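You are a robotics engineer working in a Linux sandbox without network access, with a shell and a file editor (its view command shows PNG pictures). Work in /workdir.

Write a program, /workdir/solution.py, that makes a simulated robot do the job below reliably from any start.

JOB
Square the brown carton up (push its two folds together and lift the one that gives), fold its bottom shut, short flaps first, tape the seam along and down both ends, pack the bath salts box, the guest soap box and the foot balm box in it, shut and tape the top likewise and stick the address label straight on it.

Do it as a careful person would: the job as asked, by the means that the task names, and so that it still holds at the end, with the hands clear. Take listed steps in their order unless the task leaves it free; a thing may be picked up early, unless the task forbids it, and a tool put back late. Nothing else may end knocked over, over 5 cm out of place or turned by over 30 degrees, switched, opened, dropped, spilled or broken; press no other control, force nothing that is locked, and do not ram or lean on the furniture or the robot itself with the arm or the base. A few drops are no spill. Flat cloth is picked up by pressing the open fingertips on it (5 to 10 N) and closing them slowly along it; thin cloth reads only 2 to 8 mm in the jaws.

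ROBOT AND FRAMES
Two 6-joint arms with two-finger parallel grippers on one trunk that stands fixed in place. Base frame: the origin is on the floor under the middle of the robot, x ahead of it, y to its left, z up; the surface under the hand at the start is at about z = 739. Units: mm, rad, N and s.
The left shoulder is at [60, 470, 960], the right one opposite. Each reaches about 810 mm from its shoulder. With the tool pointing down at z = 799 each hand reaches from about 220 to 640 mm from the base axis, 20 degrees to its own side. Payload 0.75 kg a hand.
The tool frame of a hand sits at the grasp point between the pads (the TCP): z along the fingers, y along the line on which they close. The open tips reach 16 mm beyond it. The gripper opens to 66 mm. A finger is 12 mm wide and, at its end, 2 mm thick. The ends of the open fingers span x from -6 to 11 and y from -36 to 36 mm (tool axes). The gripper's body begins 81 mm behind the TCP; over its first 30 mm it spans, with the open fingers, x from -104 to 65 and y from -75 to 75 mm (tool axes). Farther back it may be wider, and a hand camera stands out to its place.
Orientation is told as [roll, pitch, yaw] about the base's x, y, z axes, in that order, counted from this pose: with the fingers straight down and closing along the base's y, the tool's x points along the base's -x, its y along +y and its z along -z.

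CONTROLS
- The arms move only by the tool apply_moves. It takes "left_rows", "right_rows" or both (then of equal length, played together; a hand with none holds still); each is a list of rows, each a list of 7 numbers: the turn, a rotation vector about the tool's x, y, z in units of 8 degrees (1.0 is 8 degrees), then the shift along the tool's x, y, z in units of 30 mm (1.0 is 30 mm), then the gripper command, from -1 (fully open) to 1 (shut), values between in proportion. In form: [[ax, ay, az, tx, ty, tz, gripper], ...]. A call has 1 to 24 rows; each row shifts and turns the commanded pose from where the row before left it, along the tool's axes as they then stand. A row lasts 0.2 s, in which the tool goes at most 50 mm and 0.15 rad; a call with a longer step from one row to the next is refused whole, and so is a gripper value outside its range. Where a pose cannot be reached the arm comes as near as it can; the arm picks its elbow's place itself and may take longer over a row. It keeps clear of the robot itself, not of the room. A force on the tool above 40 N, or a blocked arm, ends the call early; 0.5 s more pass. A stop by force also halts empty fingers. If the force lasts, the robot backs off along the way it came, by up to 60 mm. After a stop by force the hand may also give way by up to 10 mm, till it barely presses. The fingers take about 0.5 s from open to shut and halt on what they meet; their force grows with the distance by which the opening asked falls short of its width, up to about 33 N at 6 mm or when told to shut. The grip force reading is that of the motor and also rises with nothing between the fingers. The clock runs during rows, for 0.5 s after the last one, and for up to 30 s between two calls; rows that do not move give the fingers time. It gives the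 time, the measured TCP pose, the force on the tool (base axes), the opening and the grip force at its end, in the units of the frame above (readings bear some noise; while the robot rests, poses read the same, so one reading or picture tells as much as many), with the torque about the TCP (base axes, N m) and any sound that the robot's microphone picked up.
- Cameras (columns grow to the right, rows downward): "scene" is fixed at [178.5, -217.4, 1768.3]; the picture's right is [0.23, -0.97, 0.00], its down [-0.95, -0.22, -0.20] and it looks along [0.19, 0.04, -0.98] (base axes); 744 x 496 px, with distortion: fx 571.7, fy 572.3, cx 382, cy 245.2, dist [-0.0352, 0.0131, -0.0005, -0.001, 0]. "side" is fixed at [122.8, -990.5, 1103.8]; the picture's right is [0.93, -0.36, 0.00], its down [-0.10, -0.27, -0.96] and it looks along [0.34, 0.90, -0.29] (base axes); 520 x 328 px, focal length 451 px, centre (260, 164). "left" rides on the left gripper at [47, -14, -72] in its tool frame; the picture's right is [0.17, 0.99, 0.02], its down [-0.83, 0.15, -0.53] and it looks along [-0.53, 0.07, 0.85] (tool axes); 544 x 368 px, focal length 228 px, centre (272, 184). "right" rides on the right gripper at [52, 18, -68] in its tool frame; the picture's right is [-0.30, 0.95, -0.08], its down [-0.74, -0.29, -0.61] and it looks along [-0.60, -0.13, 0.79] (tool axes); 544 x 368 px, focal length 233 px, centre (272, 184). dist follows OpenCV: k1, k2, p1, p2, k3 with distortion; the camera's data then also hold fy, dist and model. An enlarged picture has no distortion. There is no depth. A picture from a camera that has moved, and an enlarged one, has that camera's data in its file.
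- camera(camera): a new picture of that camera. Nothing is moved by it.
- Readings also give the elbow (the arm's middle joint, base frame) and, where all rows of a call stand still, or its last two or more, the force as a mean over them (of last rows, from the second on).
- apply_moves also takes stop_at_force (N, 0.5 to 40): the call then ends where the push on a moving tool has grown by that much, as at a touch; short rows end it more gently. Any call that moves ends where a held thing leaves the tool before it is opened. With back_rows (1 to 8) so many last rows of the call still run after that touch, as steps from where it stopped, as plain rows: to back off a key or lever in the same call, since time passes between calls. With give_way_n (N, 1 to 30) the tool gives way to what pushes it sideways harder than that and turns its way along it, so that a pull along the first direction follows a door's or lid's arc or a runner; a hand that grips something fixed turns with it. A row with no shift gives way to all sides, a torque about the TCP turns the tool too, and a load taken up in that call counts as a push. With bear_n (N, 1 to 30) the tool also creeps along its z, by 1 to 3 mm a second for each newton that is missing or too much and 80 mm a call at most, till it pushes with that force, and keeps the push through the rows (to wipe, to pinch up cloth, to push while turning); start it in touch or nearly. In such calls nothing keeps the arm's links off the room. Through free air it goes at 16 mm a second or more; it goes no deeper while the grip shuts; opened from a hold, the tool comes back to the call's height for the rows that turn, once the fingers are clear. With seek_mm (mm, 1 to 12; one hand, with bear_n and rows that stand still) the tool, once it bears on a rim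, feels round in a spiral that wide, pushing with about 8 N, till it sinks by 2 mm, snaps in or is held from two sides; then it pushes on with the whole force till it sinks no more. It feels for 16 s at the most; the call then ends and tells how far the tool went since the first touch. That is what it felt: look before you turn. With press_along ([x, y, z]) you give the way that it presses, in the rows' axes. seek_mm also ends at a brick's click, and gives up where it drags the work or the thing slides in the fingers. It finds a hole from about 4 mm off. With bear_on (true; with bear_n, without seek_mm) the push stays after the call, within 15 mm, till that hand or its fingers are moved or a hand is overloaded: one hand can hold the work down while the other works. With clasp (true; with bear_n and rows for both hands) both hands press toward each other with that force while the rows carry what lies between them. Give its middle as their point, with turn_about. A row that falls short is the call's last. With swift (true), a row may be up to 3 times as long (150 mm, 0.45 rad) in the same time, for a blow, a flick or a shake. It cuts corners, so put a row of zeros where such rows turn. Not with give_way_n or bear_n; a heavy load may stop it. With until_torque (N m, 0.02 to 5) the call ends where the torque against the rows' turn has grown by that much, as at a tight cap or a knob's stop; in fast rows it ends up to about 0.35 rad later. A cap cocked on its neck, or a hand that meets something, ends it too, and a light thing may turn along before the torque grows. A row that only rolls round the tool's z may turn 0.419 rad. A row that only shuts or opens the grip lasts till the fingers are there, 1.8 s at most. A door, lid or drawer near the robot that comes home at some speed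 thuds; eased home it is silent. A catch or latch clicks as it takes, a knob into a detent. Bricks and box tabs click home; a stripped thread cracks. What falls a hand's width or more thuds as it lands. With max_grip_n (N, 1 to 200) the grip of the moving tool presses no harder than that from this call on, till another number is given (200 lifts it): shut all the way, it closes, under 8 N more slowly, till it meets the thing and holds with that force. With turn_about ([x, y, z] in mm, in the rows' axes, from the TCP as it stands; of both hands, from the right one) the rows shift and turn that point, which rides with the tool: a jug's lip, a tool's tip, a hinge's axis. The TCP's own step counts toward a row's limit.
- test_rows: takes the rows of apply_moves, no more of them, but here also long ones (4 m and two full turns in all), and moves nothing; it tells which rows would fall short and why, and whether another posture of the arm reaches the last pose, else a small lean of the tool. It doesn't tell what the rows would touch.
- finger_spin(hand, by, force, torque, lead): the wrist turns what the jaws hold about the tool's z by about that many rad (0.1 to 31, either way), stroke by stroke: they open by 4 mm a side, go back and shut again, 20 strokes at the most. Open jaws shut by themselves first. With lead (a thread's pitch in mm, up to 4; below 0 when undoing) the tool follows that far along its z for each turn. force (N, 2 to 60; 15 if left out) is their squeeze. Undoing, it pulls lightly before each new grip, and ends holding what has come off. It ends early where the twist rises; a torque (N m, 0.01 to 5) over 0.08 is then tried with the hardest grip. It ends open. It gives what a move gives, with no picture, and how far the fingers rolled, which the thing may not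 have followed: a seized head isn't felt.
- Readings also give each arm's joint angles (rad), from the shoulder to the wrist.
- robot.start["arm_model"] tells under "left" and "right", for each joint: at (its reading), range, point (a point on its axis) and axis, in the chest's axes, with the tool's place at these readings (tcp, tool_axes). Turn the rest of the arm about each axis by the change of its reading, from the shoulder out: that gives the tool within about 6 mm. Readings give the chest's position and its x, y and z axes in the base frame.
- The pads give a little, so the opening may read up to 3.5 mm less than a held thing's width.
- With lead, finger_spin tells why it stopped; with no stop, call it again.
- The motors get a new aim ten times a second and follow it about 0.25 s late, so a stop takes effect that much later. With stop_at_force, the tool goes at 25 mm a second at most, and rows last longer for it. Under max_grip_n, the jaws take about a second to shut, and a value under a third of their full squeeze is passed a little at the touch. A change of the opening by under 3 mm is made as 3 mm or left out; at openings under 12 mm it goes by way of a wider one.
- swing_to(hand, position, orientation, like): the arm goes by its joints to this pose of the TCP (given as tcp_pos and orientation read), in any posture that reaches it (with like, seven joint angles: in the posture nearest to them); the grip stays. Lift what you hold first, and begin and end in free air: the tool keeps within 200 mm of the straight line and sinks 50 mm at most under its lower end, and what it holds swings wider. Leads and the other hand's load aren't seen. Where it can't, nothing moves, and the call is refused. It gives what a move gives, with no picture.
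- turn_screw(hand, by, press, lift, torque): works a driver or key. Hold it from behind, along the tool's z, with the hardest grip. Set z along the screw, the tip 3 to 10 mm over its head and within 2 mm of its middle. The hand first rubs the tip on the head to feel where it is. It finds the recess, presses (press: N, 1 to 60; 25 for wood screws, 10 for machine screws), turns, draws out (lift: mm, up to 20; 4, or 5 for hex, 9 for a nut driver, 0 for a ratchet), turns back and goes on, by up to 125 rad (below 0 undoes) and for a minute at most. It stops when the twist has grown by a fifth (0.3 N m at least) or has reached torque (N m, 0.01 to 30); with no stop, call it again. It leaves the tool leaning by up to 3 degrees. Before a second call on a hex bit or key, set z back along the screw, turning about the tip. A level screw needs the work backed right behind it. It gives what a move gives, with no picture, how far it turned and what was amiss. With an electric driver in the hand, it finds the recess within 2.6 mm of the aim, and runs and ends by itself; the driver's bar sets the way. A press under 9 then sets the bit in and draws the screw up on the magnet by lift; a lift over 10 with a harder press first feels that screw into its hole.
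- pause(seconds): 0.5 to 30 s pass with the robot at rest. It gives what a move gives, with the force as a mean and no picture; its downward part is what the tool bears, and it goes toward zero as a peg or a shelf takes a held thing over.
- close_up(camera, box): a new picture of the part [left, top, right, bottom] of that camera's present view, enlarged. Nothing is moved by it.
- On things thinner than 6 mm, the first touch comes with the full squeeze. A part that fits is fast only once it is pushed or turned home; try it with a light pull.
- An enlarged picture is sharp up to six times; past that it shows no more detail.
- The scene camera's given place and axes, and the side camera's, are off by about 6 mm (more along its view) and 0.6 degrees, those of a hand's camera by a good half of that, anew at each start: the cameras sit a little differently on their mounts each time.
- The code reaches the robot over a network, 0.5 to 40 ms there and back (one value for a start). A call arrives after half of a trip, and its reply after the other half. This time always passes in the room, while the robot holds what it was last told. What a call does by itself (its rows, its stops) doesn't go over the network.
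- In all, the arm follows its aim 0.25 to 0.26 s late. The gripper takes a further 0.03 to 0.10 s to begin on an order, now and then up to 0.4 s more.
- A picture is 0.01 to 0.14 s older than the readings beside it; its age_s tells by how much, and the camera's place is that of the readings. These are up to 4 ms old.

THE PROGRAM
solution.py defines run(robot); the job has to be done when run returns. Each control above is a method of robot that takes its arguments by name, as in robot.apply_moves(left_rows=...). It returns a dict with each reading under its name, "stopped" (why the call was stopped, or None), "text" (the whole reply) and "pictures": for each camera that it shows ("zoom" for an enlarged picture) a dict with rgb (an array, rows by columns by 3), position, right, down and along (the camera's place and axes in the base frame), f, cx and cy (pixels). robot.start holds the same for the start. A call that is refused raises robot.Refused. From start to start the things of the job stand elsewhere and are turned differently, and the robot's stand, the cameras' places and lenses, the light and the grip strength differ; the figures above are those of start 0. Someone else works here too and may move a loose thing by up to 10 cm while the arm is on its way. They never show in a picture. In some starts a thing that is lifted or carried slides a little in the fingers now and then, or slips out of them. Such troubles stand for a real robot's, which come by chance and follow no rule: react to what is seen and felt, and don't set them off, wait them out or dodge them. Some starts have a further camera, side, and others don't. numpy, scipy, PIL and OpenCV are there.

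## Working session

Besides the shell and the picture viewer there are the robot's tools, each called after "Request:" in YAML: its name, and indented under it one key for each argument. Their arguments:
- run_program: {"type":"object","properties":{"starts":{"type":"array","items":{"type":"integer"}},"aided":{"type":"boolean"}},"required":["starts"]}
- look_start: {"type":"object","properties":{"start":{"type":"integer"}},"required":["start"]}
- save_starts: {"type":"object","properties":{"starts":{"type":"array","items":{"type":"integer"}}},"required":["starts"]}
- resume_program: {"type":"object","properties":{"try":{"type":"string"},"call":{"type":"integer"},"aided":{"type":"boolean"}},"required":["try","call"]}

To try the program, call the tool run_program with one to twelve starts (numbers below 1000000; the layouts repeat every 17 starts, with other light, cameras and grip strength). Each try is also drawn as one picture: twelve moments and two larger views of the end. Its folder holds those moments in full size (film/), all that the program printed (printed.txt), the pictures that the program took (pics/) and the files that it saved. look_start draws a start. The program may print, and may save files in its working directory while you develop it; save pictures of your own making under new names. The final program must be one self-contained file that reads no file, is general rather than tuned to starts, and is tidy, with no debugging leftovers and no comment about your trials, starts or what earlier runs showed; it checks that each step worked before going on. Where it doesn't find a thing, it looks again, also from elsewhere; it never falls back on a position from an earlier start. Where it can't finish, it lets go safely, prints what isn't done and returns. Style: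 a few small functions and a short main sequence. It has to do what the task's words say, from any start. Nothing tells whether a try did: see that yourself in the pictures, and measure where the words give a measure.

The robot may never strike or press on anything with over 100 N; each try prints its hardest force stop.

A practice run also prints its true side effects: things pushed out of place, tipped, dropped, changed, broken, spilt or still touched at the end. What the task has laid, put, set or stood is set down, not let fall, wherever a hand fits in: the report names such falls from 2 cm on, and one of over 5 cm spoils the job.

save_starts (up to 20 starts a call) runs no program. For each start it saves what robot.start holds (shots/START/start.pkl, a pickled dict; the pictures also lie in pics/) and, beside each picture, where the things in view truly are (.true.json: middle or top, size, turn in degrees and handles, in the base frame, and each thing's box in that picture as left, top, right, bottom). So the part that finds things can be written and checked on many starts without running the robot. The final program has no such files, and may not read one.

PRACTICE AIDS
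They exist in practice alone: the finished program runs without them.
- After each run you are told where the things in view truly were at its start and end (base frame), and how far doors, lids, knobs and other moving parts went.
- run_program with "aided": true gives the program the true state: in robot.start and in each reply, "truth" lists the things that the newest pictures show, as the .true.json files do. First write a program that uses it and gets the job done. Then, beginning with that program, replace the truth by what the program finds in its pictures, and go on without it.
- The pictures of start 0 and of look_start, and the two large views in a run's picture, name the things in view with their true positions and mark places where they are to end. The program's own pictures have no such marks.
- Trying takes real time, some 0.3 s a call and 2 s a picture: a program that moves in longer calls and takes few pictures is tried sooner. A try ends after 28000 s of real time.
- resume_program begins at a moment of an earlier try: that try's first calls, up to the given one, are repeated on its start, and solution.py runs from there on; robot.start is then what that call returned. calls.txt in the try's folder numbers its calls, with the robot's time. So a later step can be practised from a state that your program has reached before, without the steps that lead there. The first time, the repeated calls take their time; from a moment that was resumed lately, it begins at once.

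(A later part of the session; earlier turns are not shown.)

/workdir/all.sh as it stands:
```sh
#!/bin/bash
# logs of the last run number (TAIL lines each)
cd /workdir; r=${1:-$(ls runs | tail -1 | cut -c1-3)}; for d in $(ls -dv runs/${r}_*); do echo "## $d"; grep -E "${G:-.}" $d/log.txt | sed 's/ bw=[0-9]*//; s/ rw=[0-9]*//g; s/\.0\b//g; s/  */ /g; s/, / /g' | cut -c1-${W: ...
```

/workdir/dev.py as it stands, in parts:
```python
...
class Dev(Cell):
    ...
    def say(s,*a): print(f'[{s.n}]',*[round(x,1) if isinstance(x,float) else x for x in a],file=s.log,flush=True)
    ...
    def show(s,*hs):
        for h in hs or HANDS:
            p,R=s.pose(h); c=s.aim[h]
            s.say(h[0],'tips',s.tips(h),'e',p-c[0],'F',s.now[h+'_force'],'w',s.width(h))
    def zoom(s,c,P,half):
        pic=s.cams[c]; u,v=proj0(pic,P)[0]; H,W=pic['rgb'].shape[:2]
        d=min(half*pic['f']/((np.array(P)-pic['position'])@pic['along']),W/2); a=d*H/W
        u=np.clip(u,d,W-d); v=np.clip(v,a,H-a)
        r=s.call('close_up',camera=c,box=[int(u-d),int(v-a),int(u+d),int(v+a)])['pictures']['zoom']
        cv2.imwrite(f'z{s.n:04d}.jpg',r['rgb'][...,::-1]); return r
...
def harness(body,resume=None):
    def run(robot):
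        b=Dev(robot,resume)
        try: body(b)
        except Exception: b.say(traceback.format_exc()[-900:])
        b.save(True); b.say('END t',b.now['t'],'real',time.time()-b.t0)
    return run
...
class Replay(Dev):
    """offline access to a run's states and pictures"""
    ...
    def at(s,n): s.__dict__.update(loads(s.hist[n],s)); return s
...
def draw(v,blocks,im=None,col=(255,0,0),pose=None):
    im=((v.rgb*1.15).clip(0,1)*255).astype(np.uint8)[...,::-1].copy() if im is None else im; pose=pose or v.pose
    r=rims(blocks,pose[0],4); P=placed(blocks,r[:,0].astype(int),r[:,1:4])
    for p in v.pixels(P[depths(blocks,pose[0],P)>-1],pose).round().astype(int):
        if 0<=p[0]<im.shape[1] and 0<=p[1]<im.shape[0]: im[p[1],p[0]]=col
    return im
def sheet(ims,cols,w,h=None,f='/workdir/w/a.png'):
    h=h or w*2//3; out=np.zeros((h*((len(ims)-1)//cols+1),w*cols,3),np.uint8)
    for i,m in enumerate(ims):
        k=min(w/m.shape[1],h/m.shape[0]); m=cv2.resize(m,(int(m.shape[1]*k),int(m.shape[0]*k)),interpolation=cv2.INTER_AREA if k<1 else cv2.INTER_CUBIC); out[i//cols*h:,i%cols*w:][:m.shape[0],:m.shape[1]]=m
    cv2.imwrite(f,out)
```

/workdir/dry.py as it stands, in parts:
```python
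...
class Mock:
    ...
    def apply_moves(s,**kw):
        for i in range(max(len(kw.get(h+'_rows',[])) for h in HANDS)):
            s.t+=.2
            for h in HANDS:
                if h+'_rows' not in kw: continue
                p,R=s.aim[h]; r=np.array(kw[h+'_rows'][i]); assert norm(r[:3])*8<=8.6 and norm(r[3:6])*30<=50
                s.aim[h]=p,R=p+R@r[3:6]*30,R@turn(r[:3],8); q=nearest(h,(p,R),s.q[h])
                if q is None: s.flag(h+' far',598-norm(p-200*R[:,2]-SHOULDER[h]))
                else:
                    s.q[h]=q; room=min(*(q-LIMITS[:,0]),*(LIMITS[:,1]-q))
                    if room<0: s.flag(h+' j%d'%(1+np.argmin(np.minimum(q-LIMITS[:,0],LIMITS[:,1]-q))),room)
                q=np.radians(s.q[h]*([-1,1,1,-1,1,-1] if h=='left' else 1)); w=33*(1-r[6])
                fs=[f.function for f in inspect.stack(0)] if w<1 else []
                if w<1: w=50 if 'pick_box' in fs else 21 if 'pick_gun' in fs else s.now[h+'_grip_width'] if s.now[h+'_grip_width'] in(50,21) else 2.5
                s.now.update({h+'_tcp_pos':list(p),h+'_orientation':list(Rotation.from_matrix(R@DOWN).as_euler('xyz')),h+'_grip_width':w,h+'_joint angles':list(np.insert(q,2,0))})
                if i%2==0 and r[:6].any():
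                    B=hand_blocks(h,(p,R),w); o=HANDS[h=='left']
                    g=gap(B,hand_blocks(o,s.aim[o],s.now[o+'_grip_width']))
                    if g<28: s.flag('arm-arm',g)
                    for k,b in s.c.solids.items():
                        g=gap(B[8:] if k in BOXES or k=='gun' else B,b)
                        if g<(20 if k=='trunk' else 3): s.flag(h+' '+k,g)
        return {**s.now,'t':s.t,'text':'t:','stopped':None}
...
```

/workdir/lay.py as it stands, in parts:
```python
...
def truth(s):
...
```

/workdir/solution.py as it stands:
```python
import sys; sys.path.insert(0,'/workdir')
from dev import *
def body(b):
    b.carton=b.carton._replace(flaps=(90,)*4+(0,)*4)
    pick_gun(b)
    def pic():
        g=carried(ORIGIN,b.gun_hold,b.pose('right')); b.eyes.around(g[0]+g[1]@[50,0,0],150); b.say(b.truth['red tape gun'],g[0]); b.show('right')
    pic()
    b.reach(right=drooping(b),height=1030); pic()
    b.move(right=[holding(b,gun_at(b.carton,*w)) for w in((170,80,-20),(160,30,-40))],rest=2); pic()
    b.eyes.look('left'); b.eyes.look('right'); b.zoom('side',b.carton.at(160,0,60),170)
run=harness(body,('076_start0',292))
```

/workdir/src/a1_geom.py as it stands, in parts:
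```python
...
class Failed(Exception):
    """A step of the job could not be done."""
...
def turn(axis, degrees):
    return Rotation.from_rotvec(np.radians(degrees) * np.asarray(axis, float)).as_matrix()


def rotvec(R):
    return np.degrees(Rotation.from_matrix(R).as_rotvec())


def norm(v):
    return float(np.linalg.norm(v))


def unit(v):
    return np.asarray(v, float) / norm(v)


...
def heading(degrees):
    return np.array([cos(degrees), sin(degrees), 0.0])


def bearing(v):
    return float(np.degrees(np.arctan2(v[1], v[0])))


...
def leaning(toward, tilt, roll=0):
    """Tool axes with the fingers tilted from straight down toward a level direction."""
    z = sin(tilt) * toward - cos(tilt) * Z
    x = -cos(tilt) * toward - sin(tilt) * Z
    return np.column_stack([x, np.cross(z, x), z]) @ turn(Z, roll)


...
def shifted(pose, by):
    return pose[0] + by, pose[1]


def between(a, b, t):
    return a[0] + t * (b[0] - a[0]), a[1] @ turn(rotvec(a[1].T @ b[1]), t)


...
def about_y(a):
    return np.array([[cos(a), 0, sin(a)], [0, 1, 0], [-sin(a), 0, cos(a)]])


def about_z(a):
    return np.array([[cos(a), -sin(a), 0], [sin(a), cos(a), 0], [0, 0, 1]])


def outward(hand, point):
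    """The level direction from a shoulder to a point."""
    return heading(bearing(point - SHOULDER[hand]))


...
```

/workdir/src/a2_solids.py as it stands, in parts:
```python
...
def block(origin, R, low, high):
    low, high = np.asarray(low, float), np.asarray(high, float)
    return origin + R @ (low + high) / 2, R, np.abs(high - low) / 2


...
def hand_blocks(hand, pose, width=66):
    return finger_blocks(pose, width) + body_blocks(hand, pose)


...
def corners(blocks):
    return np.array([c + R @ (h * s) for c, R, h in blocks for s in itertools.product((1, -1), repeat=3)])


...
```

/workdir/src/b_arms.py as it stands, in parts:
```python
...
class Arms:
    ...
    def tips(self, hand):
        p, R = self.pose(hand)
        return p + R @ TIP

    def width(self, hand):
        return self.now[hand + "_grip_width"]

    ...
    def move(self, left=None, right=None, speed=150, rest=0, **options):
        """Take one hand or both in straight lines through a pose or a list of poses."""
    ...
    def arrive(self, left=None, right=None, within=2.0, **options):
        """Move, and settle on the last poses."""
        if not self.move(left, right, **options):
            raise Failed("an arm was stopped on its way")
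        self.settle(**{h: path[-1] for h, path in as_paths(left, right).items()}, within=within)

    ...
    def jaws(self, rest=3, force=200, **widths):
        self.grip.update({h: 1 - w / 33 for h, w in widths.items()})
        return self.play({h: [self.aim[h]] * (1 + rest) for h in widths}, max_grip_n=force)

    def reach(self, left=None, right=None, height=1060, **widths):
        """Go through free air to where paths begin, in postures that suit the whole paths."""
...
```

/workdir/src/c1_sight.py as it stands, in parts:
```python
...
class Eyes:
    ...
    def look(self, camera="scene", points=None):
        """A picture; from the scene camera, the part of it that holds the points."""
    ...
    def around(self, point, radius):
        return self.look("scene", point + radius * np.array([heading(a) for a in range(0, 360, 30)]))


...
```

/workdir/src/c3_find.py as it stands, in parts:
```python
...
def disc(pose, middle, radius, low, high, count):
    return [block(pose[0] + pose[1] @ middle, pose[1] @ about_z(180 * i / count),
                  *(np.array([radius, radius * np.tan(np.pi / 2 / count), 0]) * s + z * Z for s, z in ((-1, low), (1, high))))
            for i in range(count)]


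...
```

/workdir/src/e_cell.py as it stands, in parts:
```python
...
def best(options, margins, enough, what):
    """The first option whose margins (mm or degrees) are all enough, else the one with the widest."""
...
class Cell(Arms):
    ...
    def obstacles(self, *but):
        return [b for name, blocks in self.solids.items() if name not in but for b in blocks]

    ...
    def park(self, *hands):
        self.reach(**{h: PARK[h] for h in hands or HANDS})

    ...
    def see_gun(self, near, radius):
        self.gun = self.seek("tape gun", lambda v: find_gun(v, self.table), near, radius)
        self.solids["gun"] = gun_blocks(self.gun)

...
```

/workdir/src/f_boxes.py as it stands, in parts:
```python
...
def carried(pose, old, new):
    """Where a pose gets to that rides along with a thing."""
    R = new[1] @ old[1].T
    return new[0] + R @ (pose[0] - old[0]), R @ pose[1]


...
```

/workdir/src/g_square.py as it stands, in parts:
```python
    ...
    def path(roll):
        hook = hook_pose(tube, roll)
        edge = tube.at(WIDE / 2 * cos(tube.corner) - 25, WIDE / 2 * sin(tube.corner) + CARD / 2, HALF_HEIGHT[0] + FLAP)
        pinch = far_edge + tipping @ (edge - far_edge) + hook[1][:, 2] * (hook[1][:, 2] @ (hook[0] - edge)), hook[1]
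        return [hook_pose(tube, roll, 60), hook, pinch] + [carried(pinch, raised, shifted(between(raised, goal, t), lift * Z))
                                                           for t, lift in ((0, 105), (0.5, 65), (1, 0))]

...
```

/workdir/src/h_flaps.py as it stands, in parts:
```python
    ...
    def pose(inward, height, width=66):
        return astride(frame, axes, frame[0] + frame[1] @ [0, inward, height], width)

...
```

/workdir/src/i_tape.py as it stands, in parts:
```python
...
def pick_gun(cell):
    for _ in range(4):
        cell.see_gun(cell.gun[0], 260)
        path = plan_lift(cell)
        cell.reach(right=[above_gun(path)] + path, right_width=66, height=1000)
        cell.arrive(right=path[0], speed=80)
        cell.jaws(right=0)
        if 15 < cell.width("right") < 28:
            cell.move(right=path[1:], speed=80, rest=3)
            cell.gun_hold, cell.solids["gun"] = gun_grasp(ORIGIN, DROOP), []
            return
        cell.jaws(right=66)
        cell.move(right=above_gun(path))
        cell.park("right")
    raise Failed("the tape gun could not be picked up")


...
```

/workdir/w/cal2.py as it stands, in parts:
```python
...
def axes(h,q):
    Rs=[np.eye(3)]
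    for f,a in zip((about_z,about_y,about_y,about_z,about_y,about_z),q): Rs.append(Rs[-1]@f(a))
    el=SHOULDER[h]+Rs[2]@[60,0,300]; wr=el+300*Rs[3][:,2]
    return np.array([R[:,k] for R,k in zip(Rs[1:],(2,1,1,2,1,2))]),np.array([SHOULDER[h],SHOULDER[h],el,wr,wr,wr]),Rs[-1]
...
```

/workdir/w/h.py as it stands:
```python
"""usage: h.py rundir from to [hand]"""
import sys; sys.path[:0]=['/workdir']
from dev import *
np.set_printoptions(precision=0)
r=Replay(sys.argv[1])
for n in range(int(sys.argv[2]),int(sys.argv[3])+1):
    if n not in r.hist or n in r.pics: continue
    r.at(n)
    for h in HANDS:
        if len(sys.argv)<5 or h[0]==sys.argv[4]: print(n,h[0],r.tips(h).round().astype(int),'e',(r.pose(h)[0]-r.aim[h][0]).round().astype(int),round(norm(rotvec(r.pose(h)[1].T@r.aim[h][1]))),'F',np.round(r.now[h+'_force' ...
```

Request:
resume_program:
  try: "076_start0"
  call: 292
  aided: true

```text
start 0: the program ran to its end; ended at 523 s after 17 calls; force stops 0; side effects: gift carton back bottom is still touched; gift carton front bottom is still touched; picture: runs/077_start0/film.png
truly, at the start (base frame, mm): brown carton middle [380.0, -240.0, 741.0], turned -55.0 degrees; bath salts box middle [356.0, 133.0, 757.0], turned 112.0 degrees; brown carton inside top [344.0, -265.0, 817.0], turned -55.0 degrees; guest soap box middle [286.0, -2.0, 753.0], turned -20.0 degrees; foot balm box middle [250.0, 121.0, 755.0], turned -87.0 degrees; address label middle [499.0, 56.0, 814.0], turned -52.0 degrees; brown carton back bottom flap middle [393.0, -413.0, 750.0], turned to 0.0 degrees (shut 90.0, open 0.0); label feeder middle [519.0, 72.0, 776.0], turned -52.0 degrees; brown carton back wall middle [466.0, -363.0, 750.0], turned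 to 178.0 degrees (shut 90.0, open 0.0); brown carton right bottom flap middle [416.0, -440.0, 743.0], turned to -0.0 degrees (shut 90.0, open 0.0); brown carton front bottom flap middle [307.0, -290.0, 741.0], turned to 0.0 degrees (shut 90.0, open 0.0); brown carton left bottom flap middle [290.0, -259.0, 747.0], turned to 0.0 degrees (shut 90.0, open 0.0); brown carton left top flap middle [430.0, -162.0, 747.0], turned to 0.0 degrees (shut 90.0, open 0.0); brown carton left wall middle [360.0, -211.0, 747.0], turned to 2.0 degrees (shut 90.0, open 0.0); brown carton back top flap middle [539.0, -312.0, 750.0], turned to 0.0 degrees (shut 90.0, open 0.0); brown carton front top flap middle [453.0, -189.0, 741.0], turned to 0.0 degrees (shut 90.0, open 0.0)
truly, at the end (base frame, mm): brown carton middle [368.0, -242.0, 865.0], turned -44.0 degrees; bath salts box middle [356.0, 133.0, 757.0], turned 112.0 degrees; brown carton inside top [421.0, -187.0, 910.0], turned -44.0 degrees; guest soap box middle [379.0, 299.0, 753.0], turned 180.0 degrees; foot balm box middle [250.0, 121.0, 755.0], turned -87.0 degrees; address label middle [499.0, 56.0, 814.0], turned -52.0 degrees; brown carton left bottom flap middle [369.0, -139.0, 912.0], turned to 90.2 degrees (shut 90.0, open 0.0); brown carton left wall middle [342.0, -112.0, 865.0], turned to 87.5 degrees (shut 90.0, open 0.0); brown carton front bottom flap middle [394.0, -215.0, 916.0], turned to 90.3 degrees (shut 90.0, open 0.0); brown carton back bottom flap middle [452.0, -164.0, 916.0], turned to 90.3 degrees (shut 90.0, open 0.0); brown carton back wall middle [478.0, -136.0, 865.0], turned to 92.5 degrees (shut 90.0, open 0.0); brown carton left top flap middle [342.0, -111.0, 780.0], turned to -0.2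 degrees (shut 90.0, open 0.0); brown carton right bottom flap middle [477.0, -239.0, 912.0], turned to 90.2 degrees (shut 90.0, open 0.0); brown carton front top flap middle [367.0, -243.0, 776.0], turned to -0.7 degrees (shut 90.0, open 0.0); brown carton right wall middle [504.0, -267.0, 865.0], turned to 87.5 degrees (shut 90.0, open 0.0); brown carton right top flap middle [504.0, -267.0, 780.0], turned to 0.0 degrees (shut 90.0, open 0.0)
truly, parts that move: brown carton back bottom flap turns from 90 (shut) to 0 (open) degrees: 0 at the start, -1.1 to 90.3 on the way, 90.3 at the end; brown carton back wall turns from 90 (shut) to 0 (open) degrees: 178 at the start, 92.5 to 178 on the way, 92.5 at the end; brown carton right bottom flap turns from 90 (shut) to 0 (open) degrees: -0 at the start, -0 to 90.3 on the way, 90.2 at the end; brown carton front bottom flap turns from 90 (shut) to 0 (open) degrees: 0 at the start, -0.1 to 90.3 on the way, 90.3 at the end; brown carton left bottom flap turns from 90 (shut) to 0 (open) degrees: 0 at the start, 0 to 90.2 on the way, 90.2 at the end; brown carton left top flap turns from 90 (shut) to 0 (open) degrees: 0 at the start, -0.2 to 0 on the way, -0.2 at the end; brown carton left wall turns from 90 (shut) to 0 (open) degrees: 2 at the start, 2 to 87.5 on the way, 87.5 at the end; brown carton back top flap turns from 90 (shut) to 0 (open) degrees: 0 at the start, 0 to 6.3 on the way, 2.3 at the end
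```

```bash
cd /workdir && TAIL=60 W=250 ./all.sh; cat w/v.py; ls runs/077_start0; grep -h -A8 "def tgun" *.py old/*.py 2>/dev/null | head -12
```

```text
## runs/077_start0
[299] STOP ['stopped in row 5 (right hand): the held thing left the tool; the commanded pose is now the measured one']
[300] {'name': 'red tape gun' 'centre': [454 -586 768] 'size': [307 125 58] 'yaw': 3 'tilt': 0 'foot_top_z': [739 797] 'handles': [[361 -608 768]] 'n': 300} [ 450.6 -585.7 806.5]
[300] r tips [ 415.5 -605.2 813. ] e [0. 0. 0.] F [2.7 -1.5 0] w 0
[304] {'name': 'red tape gun' 'centre': [454 -586 768] 'size': [307 125 58] 'yaw': 3 'tilt': 0 'foot_top_z': [739 797] 'handles': [[361 -608 768]] 'n': 300} [ 477.1 -470.1 1003.7]
[304] r tips [ 488.1 -432.5 1014.8] e [-0.2 -0.6 0.8] F [-3.6 -0.5 -0.7] w 0
[306] {'name': 'red tape gun' 'centre': [454 -586 768] 'size': [307 125 58] 'yaw': 3 'tilt': 0 'foot_top_z': [739 797] 'handles': [[361 -608 768]] 'n': 300} [ 628.3 -393.6 971.2]
[306] r tips [ 643.8 -389. 1008.5] e [-0.8 -2.2 -2.4] F [-9.7 3 -0.4] w 0
[309] END t 522.8 real 44.9
"""usage: v.py rundir n1 n2 ... : show saved pictures (no args: list)"""
import sys; sys.path[:0]=['/workdir']
from dev import *
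r=Replay(sys.argv[1]); ns=[int(a) for a in sys.argv[2:]]
if not ns: print(r.pics); sys.exit()
ims=[]
for n in ns:
    n=r.pics[n] if n<0 else n
    im=pickle.load(open(f'{r.d}/p{n:04d}.pkl','rb'))['rgb'][...,::-1].copy(); cv2.putText(im,str(n),(5,25),0,0.9,(0,0,255),2); ims.append(im)
W=int(os.environ.get('W',440)); sheet(ims,min(len(ims),int(os.environ.get('C',3))),W,int(W*max(i.shape[0]/i.shape[1] for i in ims)))
calls.txt
film
film.png
hist.pkl
log.txt
p0293.pkl
p0300.pkl
p0304.pkl
p0306.pkl
p0307.pkl
p0308.pkl
p0309.pkl
pics
printed.txt
solution.py
z0309.jpg
```

```bash
cd /workdir && python3 w/h.py 077_start0 293 300 r; python3 - <<'E'
from dev import *
r=Replay('077_start0'); r.at(294); print(r.gun[0],bearing(r.gun[1][:,0]),r.truth['red tape gun'],r.table)
E
W=700 python3 w/v.py 077_start0 293 300; grep -rh -A7 "def tgun" --include=*.py . | head -9
```

```text
294 r [ 405 -622  989] e [105 120 -32] 157 F [ 5 -3  1] q [-24 -10 115   0  54 133] w 65.5
295 r [ 413 -606  822] e [2 0 2] 0 F [-5  2 -1] q [-21  17 113   0  50 156] w 65.5
296 r [ 414 -605  752] e [2 0 1] 0 F [1 0 2] q [-21  27 115   0  39 156] w 65.5
297 r [ 411 -606  750] e [2 0 1] 0 F [2 0 2] q [-21  27 115   0  38 157] w 65.5
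298 r [ 411 -606  750] e [2 0 1] 0 F [1 1 6] q [-21  27 115   0  38 156] w 21.8
299 r [ 415 -605  813] e [0 0 0] 0 F [ 3 -2  0] q [-23  15 119   5  39 151] w 0.0
[ 454.  -585.4  769.5] 2.8197446899289265 {'name': 'red tape gun', 'centre': [455.0, -587.0, 768.0], 'size': [307.0, 125.0, 58.0], 'yaw': 3.0, 'tilt': 0, 'foot_top_z': [739.0, 797.0], 'handles': [[362.0, -608.0, 768.0]], 'n': 221} 740.463951443218
```

View /workdir/w/a.png

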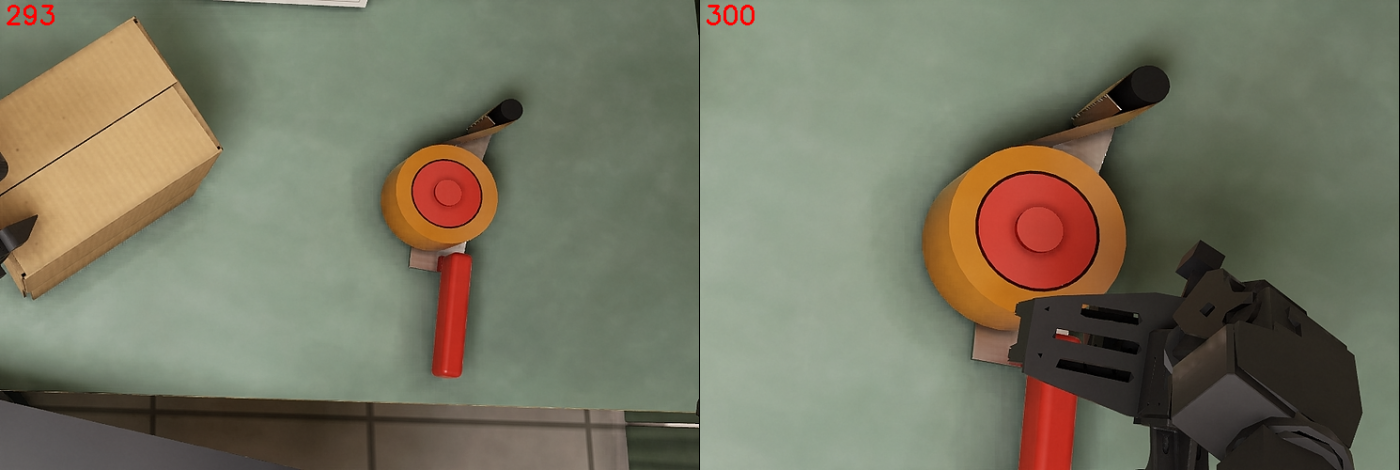

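```bash
cd /workdir && python3 - <<'E'
from dev import *
r=Replay('077_start0'); r.at(298); print(r.now['right_finger_force'])
s=open('src/i_tape.py').read()
s=s.replace('''        if 15 < cell.width("right") < 28:
            cell.move(right=path[1:], speed=80, rest=3)
''','''        for t in np.linspace(0, 1, 6): cell.move(right=between(*path[:2], t)); cell.say(cell.tips("right"), cell.width("right"), cell.now["right_finger_force"], cell.truth["red tape gun"]["tilt"])  # DEV
        if 15 < cell.width("right") < 28 and cell.move(right=path[1:], speed=80, rest=3):
''')
open('src/i_tape.py','w').write(s)
E
sed -i "s/('076_start0',292)/('077_start0',292)/" solution.py
```

```text
32.5
```

Request:
resume_program:
  try: "076_start0"
  call: 292
  aided: true

```text
start 0: the program ran to its end; ended at 527 s after 22 calls; force stops 0; side effects: gift carton back bottom is still touched; gift carton front bottom is still touched; gift gun is still touched; picture: runs/078_start0/film.png
truly, at the start (base frame, mm): brown carton middle [380.0, -240.0, 741.0], turned -55.0 degrees; bath salts box middle [356.0, 133.0, 757.0], turned 112.0 degrees; brown carton inside top [344.0, -265.0, 817.0], turned -55.0 degrees; guest soap box middle [286.0, -2.0, 753.0], turned -20.0 degrees; foot balm box middle [250.0, 121.0, 755.0], turned -87.0 degrees; address label middle [499.0, 56.0, 814.0], turned -52.0 degrees; brown carton back bottom flap middle [393.0, -413.0, 750.0], turned to 0.0 degrees (shut 90.0, open 0.0); label feeder middle [519.0, 72.0, 776.0], turned -52.0 degrees; brown carton back wall middle [466.0, -363.0, 750.0], turned to 178.0 degrees (shut 90.0, open 0.0); brown carton right bottom flap middle [416.0, -440.0, 743.0], turned to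 -0.0 degrees (shut 90.0, open 0.0); brown carton front bottom flap middle [307.0, -290.0, 741.0], turned to 0.0 degrees (shut 90.0, open 0.0); brown carton left bottom flap middle [290.0, -259.0, 747.0], turned to 0.0 degrees (shut 90.0, open 0.0); brown carton left top flap middle [430.0, -162.0, 747.0], turned to 0.0 degrees (shut 90.0, open 0.0); brown carton left wall middle [360.0, -211.0, 747.0], turned to 2.0 degrees (shut 90.0, open 0.0); brown carton back top flap middle [539.0, -312.0, 750.0], turned to 0.0 degrees (shut 90.0, open 0.0); brown carton front top flap middle [453.0, -189.0, 741.0], turned to 0.0 degrees (shut 90.0, open 0.0)
truly, at the end (base frame, mm): brown carton middle [368.0, -242.0, 865.0], turned -44.0 degrees; bath salts box middle [356.0, 133.0, 757.0], turned 112.0 degrees; brown carton inside top [421.0, -187.0, 910.0], turned -44.0 degrees; guest soap box middle [379.0, 299.0, 753.0], turned 180.0 degrees; foot balm box middle [250.0, 121.0, 755.0], turned -87.0 degrees; address label middle [499.0, 56.0, 814.0], turned -52.0 degrees; brown carton left bottom flap middle [369.0, -139.0, 912.0], turned to 90.2 degrees (shut 90.0, open 0.0); brown carton left wall middle [342.0, -112.0, 865.0], turned to 87.5 degrees (shut 90.0, open 0.0); red tape gun middle [615.0, -413.0, 966.0], turned 178.0 degrees; brown carton front bottom flap middle [394.0, -215.0, 916.0], turned to 90.3 degrees (shut 90.0, open 0.0); brown carton back bottom flap middle [452.0, -164.0, 916.0], turned to 90.3 degrees (shut 90.0, open 0.0); brown carton back wall middle [478.0, -136.0, 865.0], turned to 92.5 degrees (shut 90.0, open 0.0); brown carton left top flap middle [342.0, -111.0, 780.0], turned to -0.2 degrees (shut 90.0, open 0.0); brown carton right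 bottom flap middle [477.0, -239.0, 912.0], turned to 90.2 degrees (shut 90.0, open 0.0); brown carton front top flap middle [367.0, -243.0, 776.0], turned to -0.7 degrees (shut 90.0, open 0.0); brown carton right wall middle [504.0, -267.0, 865.0], turned to 87.5 degrees (shut 90.0, open 0.0)
truly, parts that move: brown carton back bottom flap turns from 90 (shut) to 0 (open) degrees: 0 at the start, 0 to 90.3 on the way, 90.3 at the end; brown carton back wall turns from 90 (shut) to 0 (open) degrees: 178 at the start, 92.5 to 178 on the way, 92.5 at the end; brown carton right bottom flap turns from 90 (shut) to 0 (open) degrees: -0 at the start, -0 to 90.2 on the way, 90.2 at the end; brown carton front bottom flap turns from 90 (shut) to 0 (open) degrees: 0 at the start, 0 to 90.3 on the way, 90.3 at the end; brown carton left bottom flap turns from 90 (shut) to 0 (open) degrees: 0 at the start, 0 to 90.2 on the way, 90.2 at the end; brown carton left top flap turns from 90 (shut) to 0 (open) degrees: 0 at the start, -0.2 to 0 on the way, -0.2 at the end; brown carton left wall turns from 90 (shut) to 0 (open) degrees: 2 at the start, 2 to 87.5 on the way, 87.5 at the end; brown carton back top flap turns from 90 (shut) to 0 (open) degrees: 0 at the start, 0 to 0 on the way, 0 at the end
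```

```bash
cd /workdir && TAIL=30 W=250 ./all.sh; W=520 python3 w/v.py 078_start0 -6 -5 -4 -3 -2 -1
```

```text
## runs/078_start0
[299] [ 411. -605.2 750.3] 21.8 33.5 0
[300] [ 410.6 -604. 766.4] 21.8 33.3 5
[301] [ 411.2 -604.3 785.5] 21.8 33 2
[302] [ 412. -605.2 804.1] 21.8 32.9 0
[303] [ 411.9 -605.1 822.8] 21.8 32.8 2
[304] [ 412.7 -604.9 841.1] 21.8 33 5
[306] {'name': 'red tape gun' 'centre': [456 -585 965] 'size': [307 125 58] 'yaw': 2 'tilt': 5 'foot_top_z': [924 1007] 'handles': [[363 -606 958]] 'n': 306} [ 447.5 -585.7 938.7]
[306] r tips [ 412.2 -605.4 943. ] e [-2.2 -0.2 -8.2] F [0.8 -0.1 -9] w 21.8
[309] {'name': 'red tape gun' 'centre': [470 -474 1023] 'size': [307 125 58] 'yaw': -134 'tilt': 6 'foot_top_z': [978 1068] 'handles': [[522 -395 1033]] 'n': 309} [ 477.7 -467.4 998.9]
[309] r tips [ 488.8 -430. 1010.3] e [ 0.6 1.7 -3.7] F [-7.2 0.2 -6.9] w 21.8
[311] {'name': 'red tape gun' 'centre': [615 -413 966] 'size': [307 125 58] 'yaw': 178 'tilt': 67 'foot_top_z': [813 1120] 'handles': [[675 -405 1040]] 'n': 311} [ 630.4 -395.4 964.6]
[311] r tips [ 645.5 -390.2 1002. ] e [ 1. -3.3 -8.8] F [-10.8 2.3 -5.3] w 21.8
[314] END t 526.5 real 57
```

View /workdir/w/a.png

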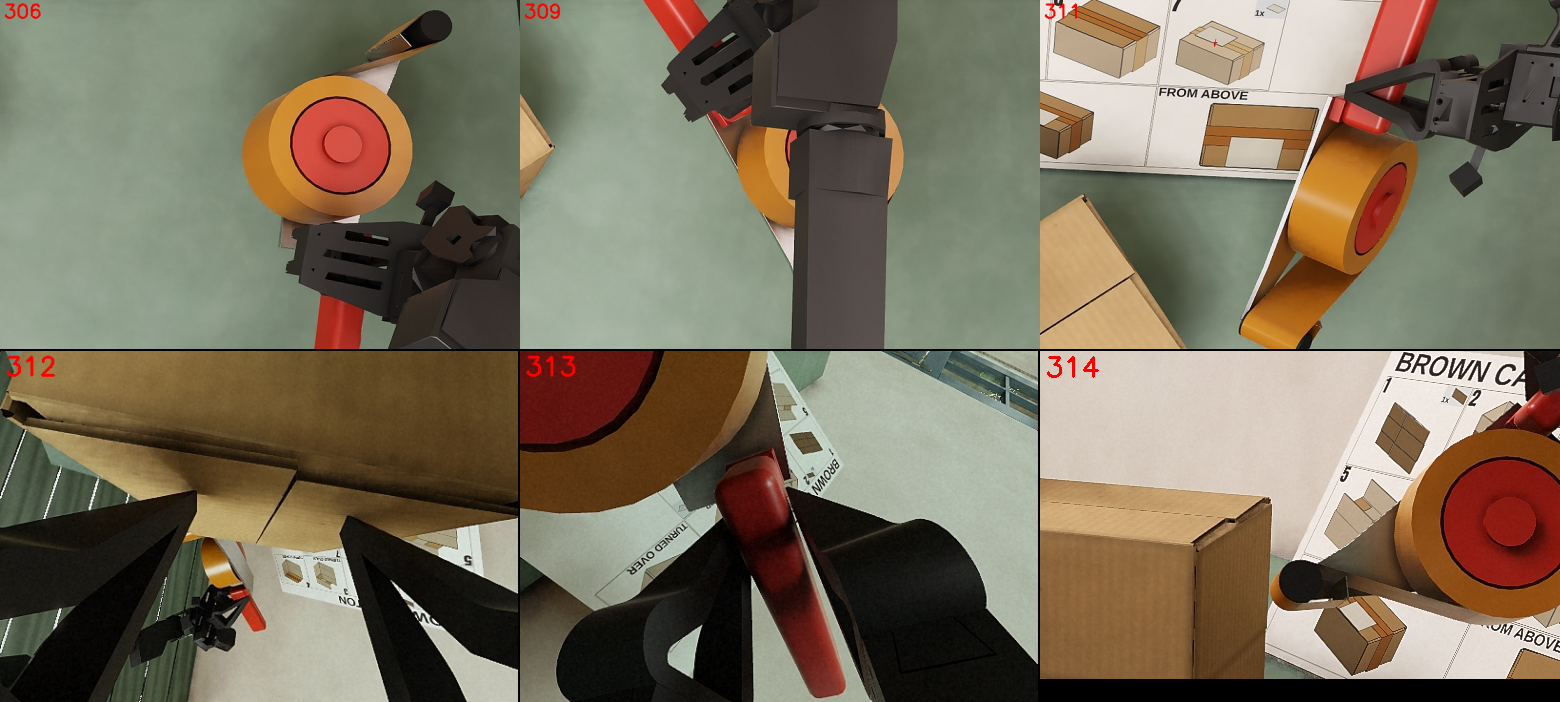

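```bash
cd /workdir && cat > src/i_tape.py <<'E'


# ---------------------------------------------------------------- taping

ORIGIN = np.zeros(3), np.eye(3)
HANDLE, NOSE, DROOP = np.array([-46, -18, -3]), np.array([154, -51, -29]), 42
END, TOP = LONG / 2 + CARD + 12, HALF_HEIGHT[0] + CARD + 12


def gun_grasp(gun, tilt, twist=0):
    return gun[0] + gun[1] @ HANDLE, gun[1] @ leaning(heading(twist), tilt, 180)


def gun_lift(gun, tilt, twist):
    """The hand's path from above the handle on; the gun turns in a light grip while its nose rests on the table."""
    grasp = gun_grasp(gun, tilt, twist)
    path = [shifted(grasp, -70 * grasp[1][:, 2]), grasp]
    for t, lift in (0.5, 0), (1, 0), (1, 90):
        lean = tilt + t * (min(tilt, 6) - tilt)
        place = gun[0] + gun[1] @ (NOSE + about_y(t * (DROOP - lean)) @ (HANDLE - NOSE)) + lift * Z
        beyond = max(0, norm((place - SHOULDER["right"])[:2]) - 560)
        path.append((place - t * beyond * outward("right", place), gun_grasp(gun, lean, twist)[1]))
    return path


def plan_lift(cell, gun):
    def margins(path):
        yield from cell.margins("right", path, cell.obstacles("gun", "trunk"))
        yield gap(hand_blocks("right", path[1]), TRUNK) - 18

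    return best((gun_lift(gun, tilt, twist) for tilt in (0, 10, 20, 28, 36, -12, -24) for twist in (0, 7, -7, 14, -14)),
                margins, 8, "grasp the tape gun")


def pick_gun(cell):
    for _ in range(4):
        cell.see_gun(cell.gun[0], 260)
        path = plan_lift(cell, cell.gun)
        cell.reach(right=path, right_width=66, height=1000)
        cell.arrive(right=path[1], speed=80)
        cell.jaws(right=0, force=12, rest=5)
        if cell.move(right=path[2:4], speed=80) and cell.jaws(right=0) and cell.move(right=path[4]) and 18 < cell.width("right") < 26:
            cell.gun_hold, cell.solids["gun"] = gun_grasp(ORIGIN, DROOP), []
            return
        cell.jaws(right=66)
        cell.move(right=path[4])
        cell.park("right")
    raise Failed("the tape gun could not be picked up")


def gun_at(carton, along, height, lean, aside=0):
    """The upright gun with its roller at a place by the seam; the lean is positive with the handle ahead."""
    R = about_z(carton.yaw) @ about_y(-lean) @ np.column_stack([-Z, X, -Y])
    return carton.at(along, aside, height) - R @ ROLLER, R


def holding(cell, gun):
    """The pose of the right hand that brings the gun in it into a pose."""
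    return carried(cell.gun_hold, ORIGIN, gun)
E
cat >> dev.py <<'E'
def tgun(b):
    t=b.truth['red tape gun']; c=np.array(t['centre']); d=unit(c-t['handles'][0]); y=-b.pose('right')[1][:,1]
    z=unit(np.cross(d,y)); return c,np.column_stack([d,np.cross(z,d),z])@about_z(-10.2)
E
cat > solution.py <<'E'
import sys; sys.path.insert(0,'/workdir')
from dev import *
def body(b):
    b.carton=b.carton._replace(flaps=(90,)*4+(0,)*4)
    pick_gun(b)
    def pic():
        g=carried(ORIGIN,b.gun_hold,b.pose('right')); b.eyes.around(g[0]+g[1]@[20,0,0],190); T=tgun(b); H=carried(b.pose('right'),T,ORIGIN); b.say(H[0],rotvec(H[1]@leaning(X,0,180).T)); b.show('right')
    pic()
    b.reach(right=[holding(b,gun_at(b.carton,*w)) for w in((170,80,-20),(160,30,-40),(0,60,10),(-125,0,60))],height=1080)
    b.move(right=holding(b,gun_at(b.carton,165,40,-40)),rest=2); pic()
    b.eyes.look('right'); b.zoom('side',b.carton.at(160,0,60),200)
run=harness(body,('076_start0',292))
E
sed -i "s/21 if 'pick_gun'/21 if 'pick_gun'/" dry.py; python3 dry.py
```

```text
dry t=21 calls=11 
```

Request:
resume_program:
  try: "076_start0"
  call: 292
  aided: true

```text
start 0: the program ran to its end; ended at 524 s after 16 calls; force stops 0; side effects: gift carton back bottom is still touched; gift carton front bottom is still touched; gift gun is still touched; picture: runs/079_start0/film.png
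truly, at the start (base frame, mm): brown carton middle [380.0, -240.0, 741.0], turned -55.0 degrees; bath salts box middle [356.0, 133.0, 757.0], turned 112.0 degrees; brown carton inside top [344.0, -265.0, 817.0], turned -55.0 degrees; guest soap box middle [286.0, -2.0, 753.0], turned -20.0 degrees; foot balm box middle [250.0, 121.0, 755.0], turned -87.0 degrees; address label middle [499.0, 56.0, 814.0], turned -52.0 degrees; brown carton back bottom flap middle [393.0, -413.0, 750.0], turned to 0.0 degrees (shut 90.0, open 0.0); label feeder middle [519.0, 72.0, 776.0], turned -52.0 degrees; brown carton back wall middle [466.0, -363.0, 750.0], turned to 178.0 degrees (shut 90.0, open 0.0); brown carton right bottom flap middle [416.0, -440.0, 743.0], turned to -0.0 degrees (shut 90.0, open 0.0); brown carton front bottom flap middle [307.0, -290.0, 741.0], turned to 0.0 degrees (shut 90.0, open 0.0); brown carton left bottom flap middle [290.0, -259.0, 747.0], turned to 0.0 degrees (shut 90.0, open 0.0); brown carton left top flap middle [430.0, -162.0, 747.0], turned to 0.0 degrees (shut 90.0, open 0.0); brown carton left wall middle [360.0, -211.0, 747.0], turned to 2.0 degrees (shut 90.0, open 0.0); brown carton back top flap middle [539.0, -312.0, 750.0], turned to 0.0 degrees (shut 90.0, open 0.0); brown carton front top flap middle [453.0, -189.0, 741.0], turned to 0.0 degrees (shut 90.0, open 0.0)
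truly, at the end (base frame, mm): brown carton middle [368.0, -242.0, 865.0], turned -44.0 degrees; bath salts box middle [356.0, 133.0, 757.0], turned 112.0 degrees; brown carton inside top [421.0, -187.0, 910.0], turned -44.0 degrees; guest soap box middle [379.0, 299.0, 753.0], turned 180.0 degrees; foot balm box middle [250.0, 121.0, 755.0], turned -87.0 degrees; address label middle [499.0, 56.0, 814.0], turned -52.0 degrees; brown carton left bottom flap middle [369.0, -139.0, 912.0], turned to 90.2 degrees (shut 90.0, open 0.0); brown carton left wall middle [342.0, -112.0, 865.0], turned to 87.5 degrees (shut 90.0, open 0.0); red tape gun middle [625.0, -397.0, 967.0], turned 138.0 degrees; brown carton front bottom flap middle [394.0, -215.0, 916.0], turned to 90.3 degrees (shut 90.0, open 0.0); brown carton back bottom flap middle [452.0, -164.0, 916.0], turned to 90.3 degrees (shut 90.0, open 0.0); brown carton back wall middle [478.0, -136.0, 865.0], turned to 92.5 degrees (shut 90.0, open 0.0); brown carton left top flap middle [342.0, -111.0, 780.0], turned to -0.2 degrees (shut 90.0, open 0.0); brown carton right bottom flap middle [477.0, -239.0, 912.0], turned to 90.2 degrees (shut 90.0, open 0.0); brown carton front top flap middle [367.0, -243.0, 776.0], turned to -0.7 degrees (shut 90.0, open 0.0); brown carton right wall middle [504.0, -267.0, 865.0], turned to 87.5 degrees (shut 90.0, open 0.0)
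truly, parts that move: brown carton back bottom flap turns from 90 (shut) to 0 (open) degrees: 0 at the start, 0 to 90.3 on the way, 90.3 at the end; brown carton back wall turns from 90 (shut) to 0 (open) degrees: 178 at the start, 92.5 to 178 on the way, 92.5 at the end; brown carton right bottom flap turns from 90 (shut) to 0 (open) degrees: -0 at the start, -0 to 90.2 on the way, 90.2 at the end; brown carton front bottom flap turns from 90 (shut) to 0 (open) degrees: 0 at the start, 0 to 90.3 on the way, 90.3 at the end; brown carton left bottom flap turns from 90 (shut) to 0 (open) degrees: 0 at the start, 0 to 90.2 on the way, 90.2 at the end; brown carton left top flap turns from 90 (shut) to 0 (open) degrees: 0 at the start, -0.2 to 0 on the way, -0.2 at the end; brown carton left wall turns from 90 (shut) to 0 (open) degrees: 2 at the start, 2 to 87.5 on the way, 87.5 at the end; brown carton back top flap turns from 90 (shut) to 0 (open) degrees: 0 at the start, 0 to 0 on the way, 0 at the end
```

```bash
cd /workdir && TAIL=30 W=250 ./all.sh; W=520 python3 w/v.py 079_start0  -3 -2 -1
```

```text
## runs/079_start0
[302] [-56.3 -18.8 -8.8] [ -0.2 -41.6 -0.4]
[302] r tips [ 479.9 -602.4 960.3] e [-0. -0.3 -7.3] F [1.9 -1 -7.5] w 21.8
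[306] [-57.1 -17.9 -6.7] [ 0. -41.5 0.1]
[306] r tips [ 647.8 -393.6 1012.5] e [ 0.1 -3. -8. ] F [-12.4 3.2 -6.2] w 21.8
[308] END t 524.2 real 47.2
```

View /workdir/w/a.png

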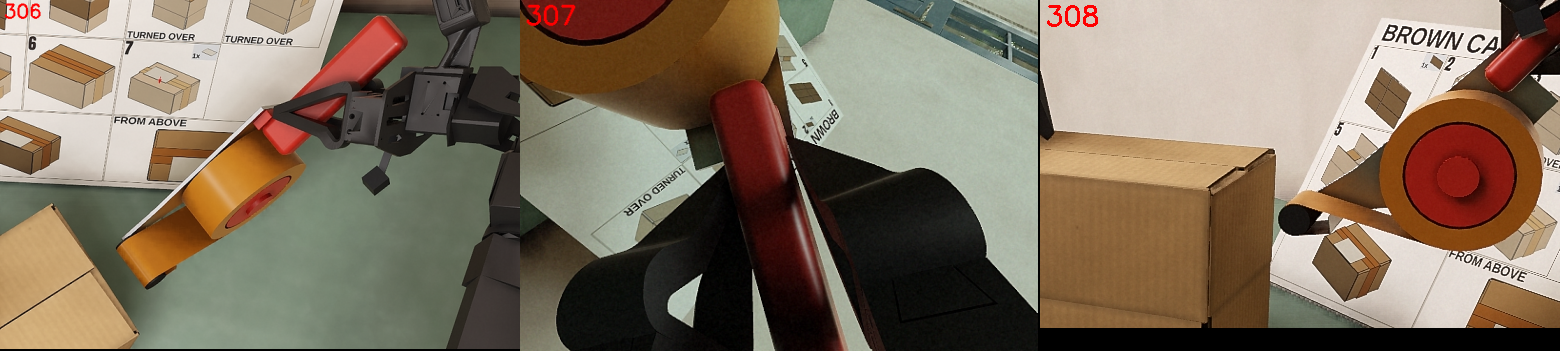

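```bash
cd /workdir && cat >> src/i_tape.py <<'E'


def see_held_gun(cell):
    """Measure how the gun sits in the fingers."""
    hand, before = cell.pose("right"), cell.gun_hold

    def hold(x):
        return before[0] + x[:3], turn(x[3:], 1) @ before[1]

    def blocks(x):
        gun = carried(ORIGIN, hold(x), hand)
        return ([block(*gun, [-153, -29, -17], [-26, -6, 17]), block(gun[0] + gun[1] @ ROLLER, gun[1] @ about_z(117), [0, 11, -24], [100, 12, 24])]
                + disc(gun, ROLL, 53, -24, 24, 9) + disc(gun, ROLLER, 12, -24, 24, 4))

    view = cell.eyes.look("scene", np.r_[corners(blocks(np.zeros(6))) + [40, 40, 0], corners(blocks(np.zeros(6))) - [40, 40, 0]])
    mask = view.mask(AMBER) | view.mask(RED)
    x, seen = max((fit(lambda x: [(view, view.pose, blocks(x), mask)], [0, 0, 0, 0, droop, 0], [5, 1.5, 4, 1, 8, 1], (20, 8, 4))
                   for droop in (0, -8, 8)), key=lambda result: result[1][0])
    cell.gun_hold = hold(x)
    cell.dbg = view, blocks(x), mask  # DEV
    cell.say("hold", cell.gun_hold[0], rotvec(cell.gun_hold[1] @ leaning(X, 0, 180).T), seen * 100)  # DEV
    return seen[0] > 0.5
E
cat > w/gun4.py <<'E'
import sys; sys.path[:0]=['/workdir']
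from dev import *
r=Replay('079_start0'); r.at(306); r.say=print; w=r.eyes.whole
t=time.time(); see_held_gun(r); print(time.time()-t); v,B,m=r.dbg
g=carried(ORIGIN,r.gun_hold,r.pose('right')); T=tgun(r); print(r.carton.axes.T@(g[0]+g[1]@ROLLER-T[0]-T[1]@ROLLER))
sheet([draw(v,B),np.dstack([m*255]*3).astype(np.uint8)],2,700,600)
E
python3 w/gun4.py
```

```text
hold [-57.  -18.1  -8.4] [  0.5 -42.1  -0. ] [64.9]
0.4379706382751465
[ 0.   0.3 -0.1]
```

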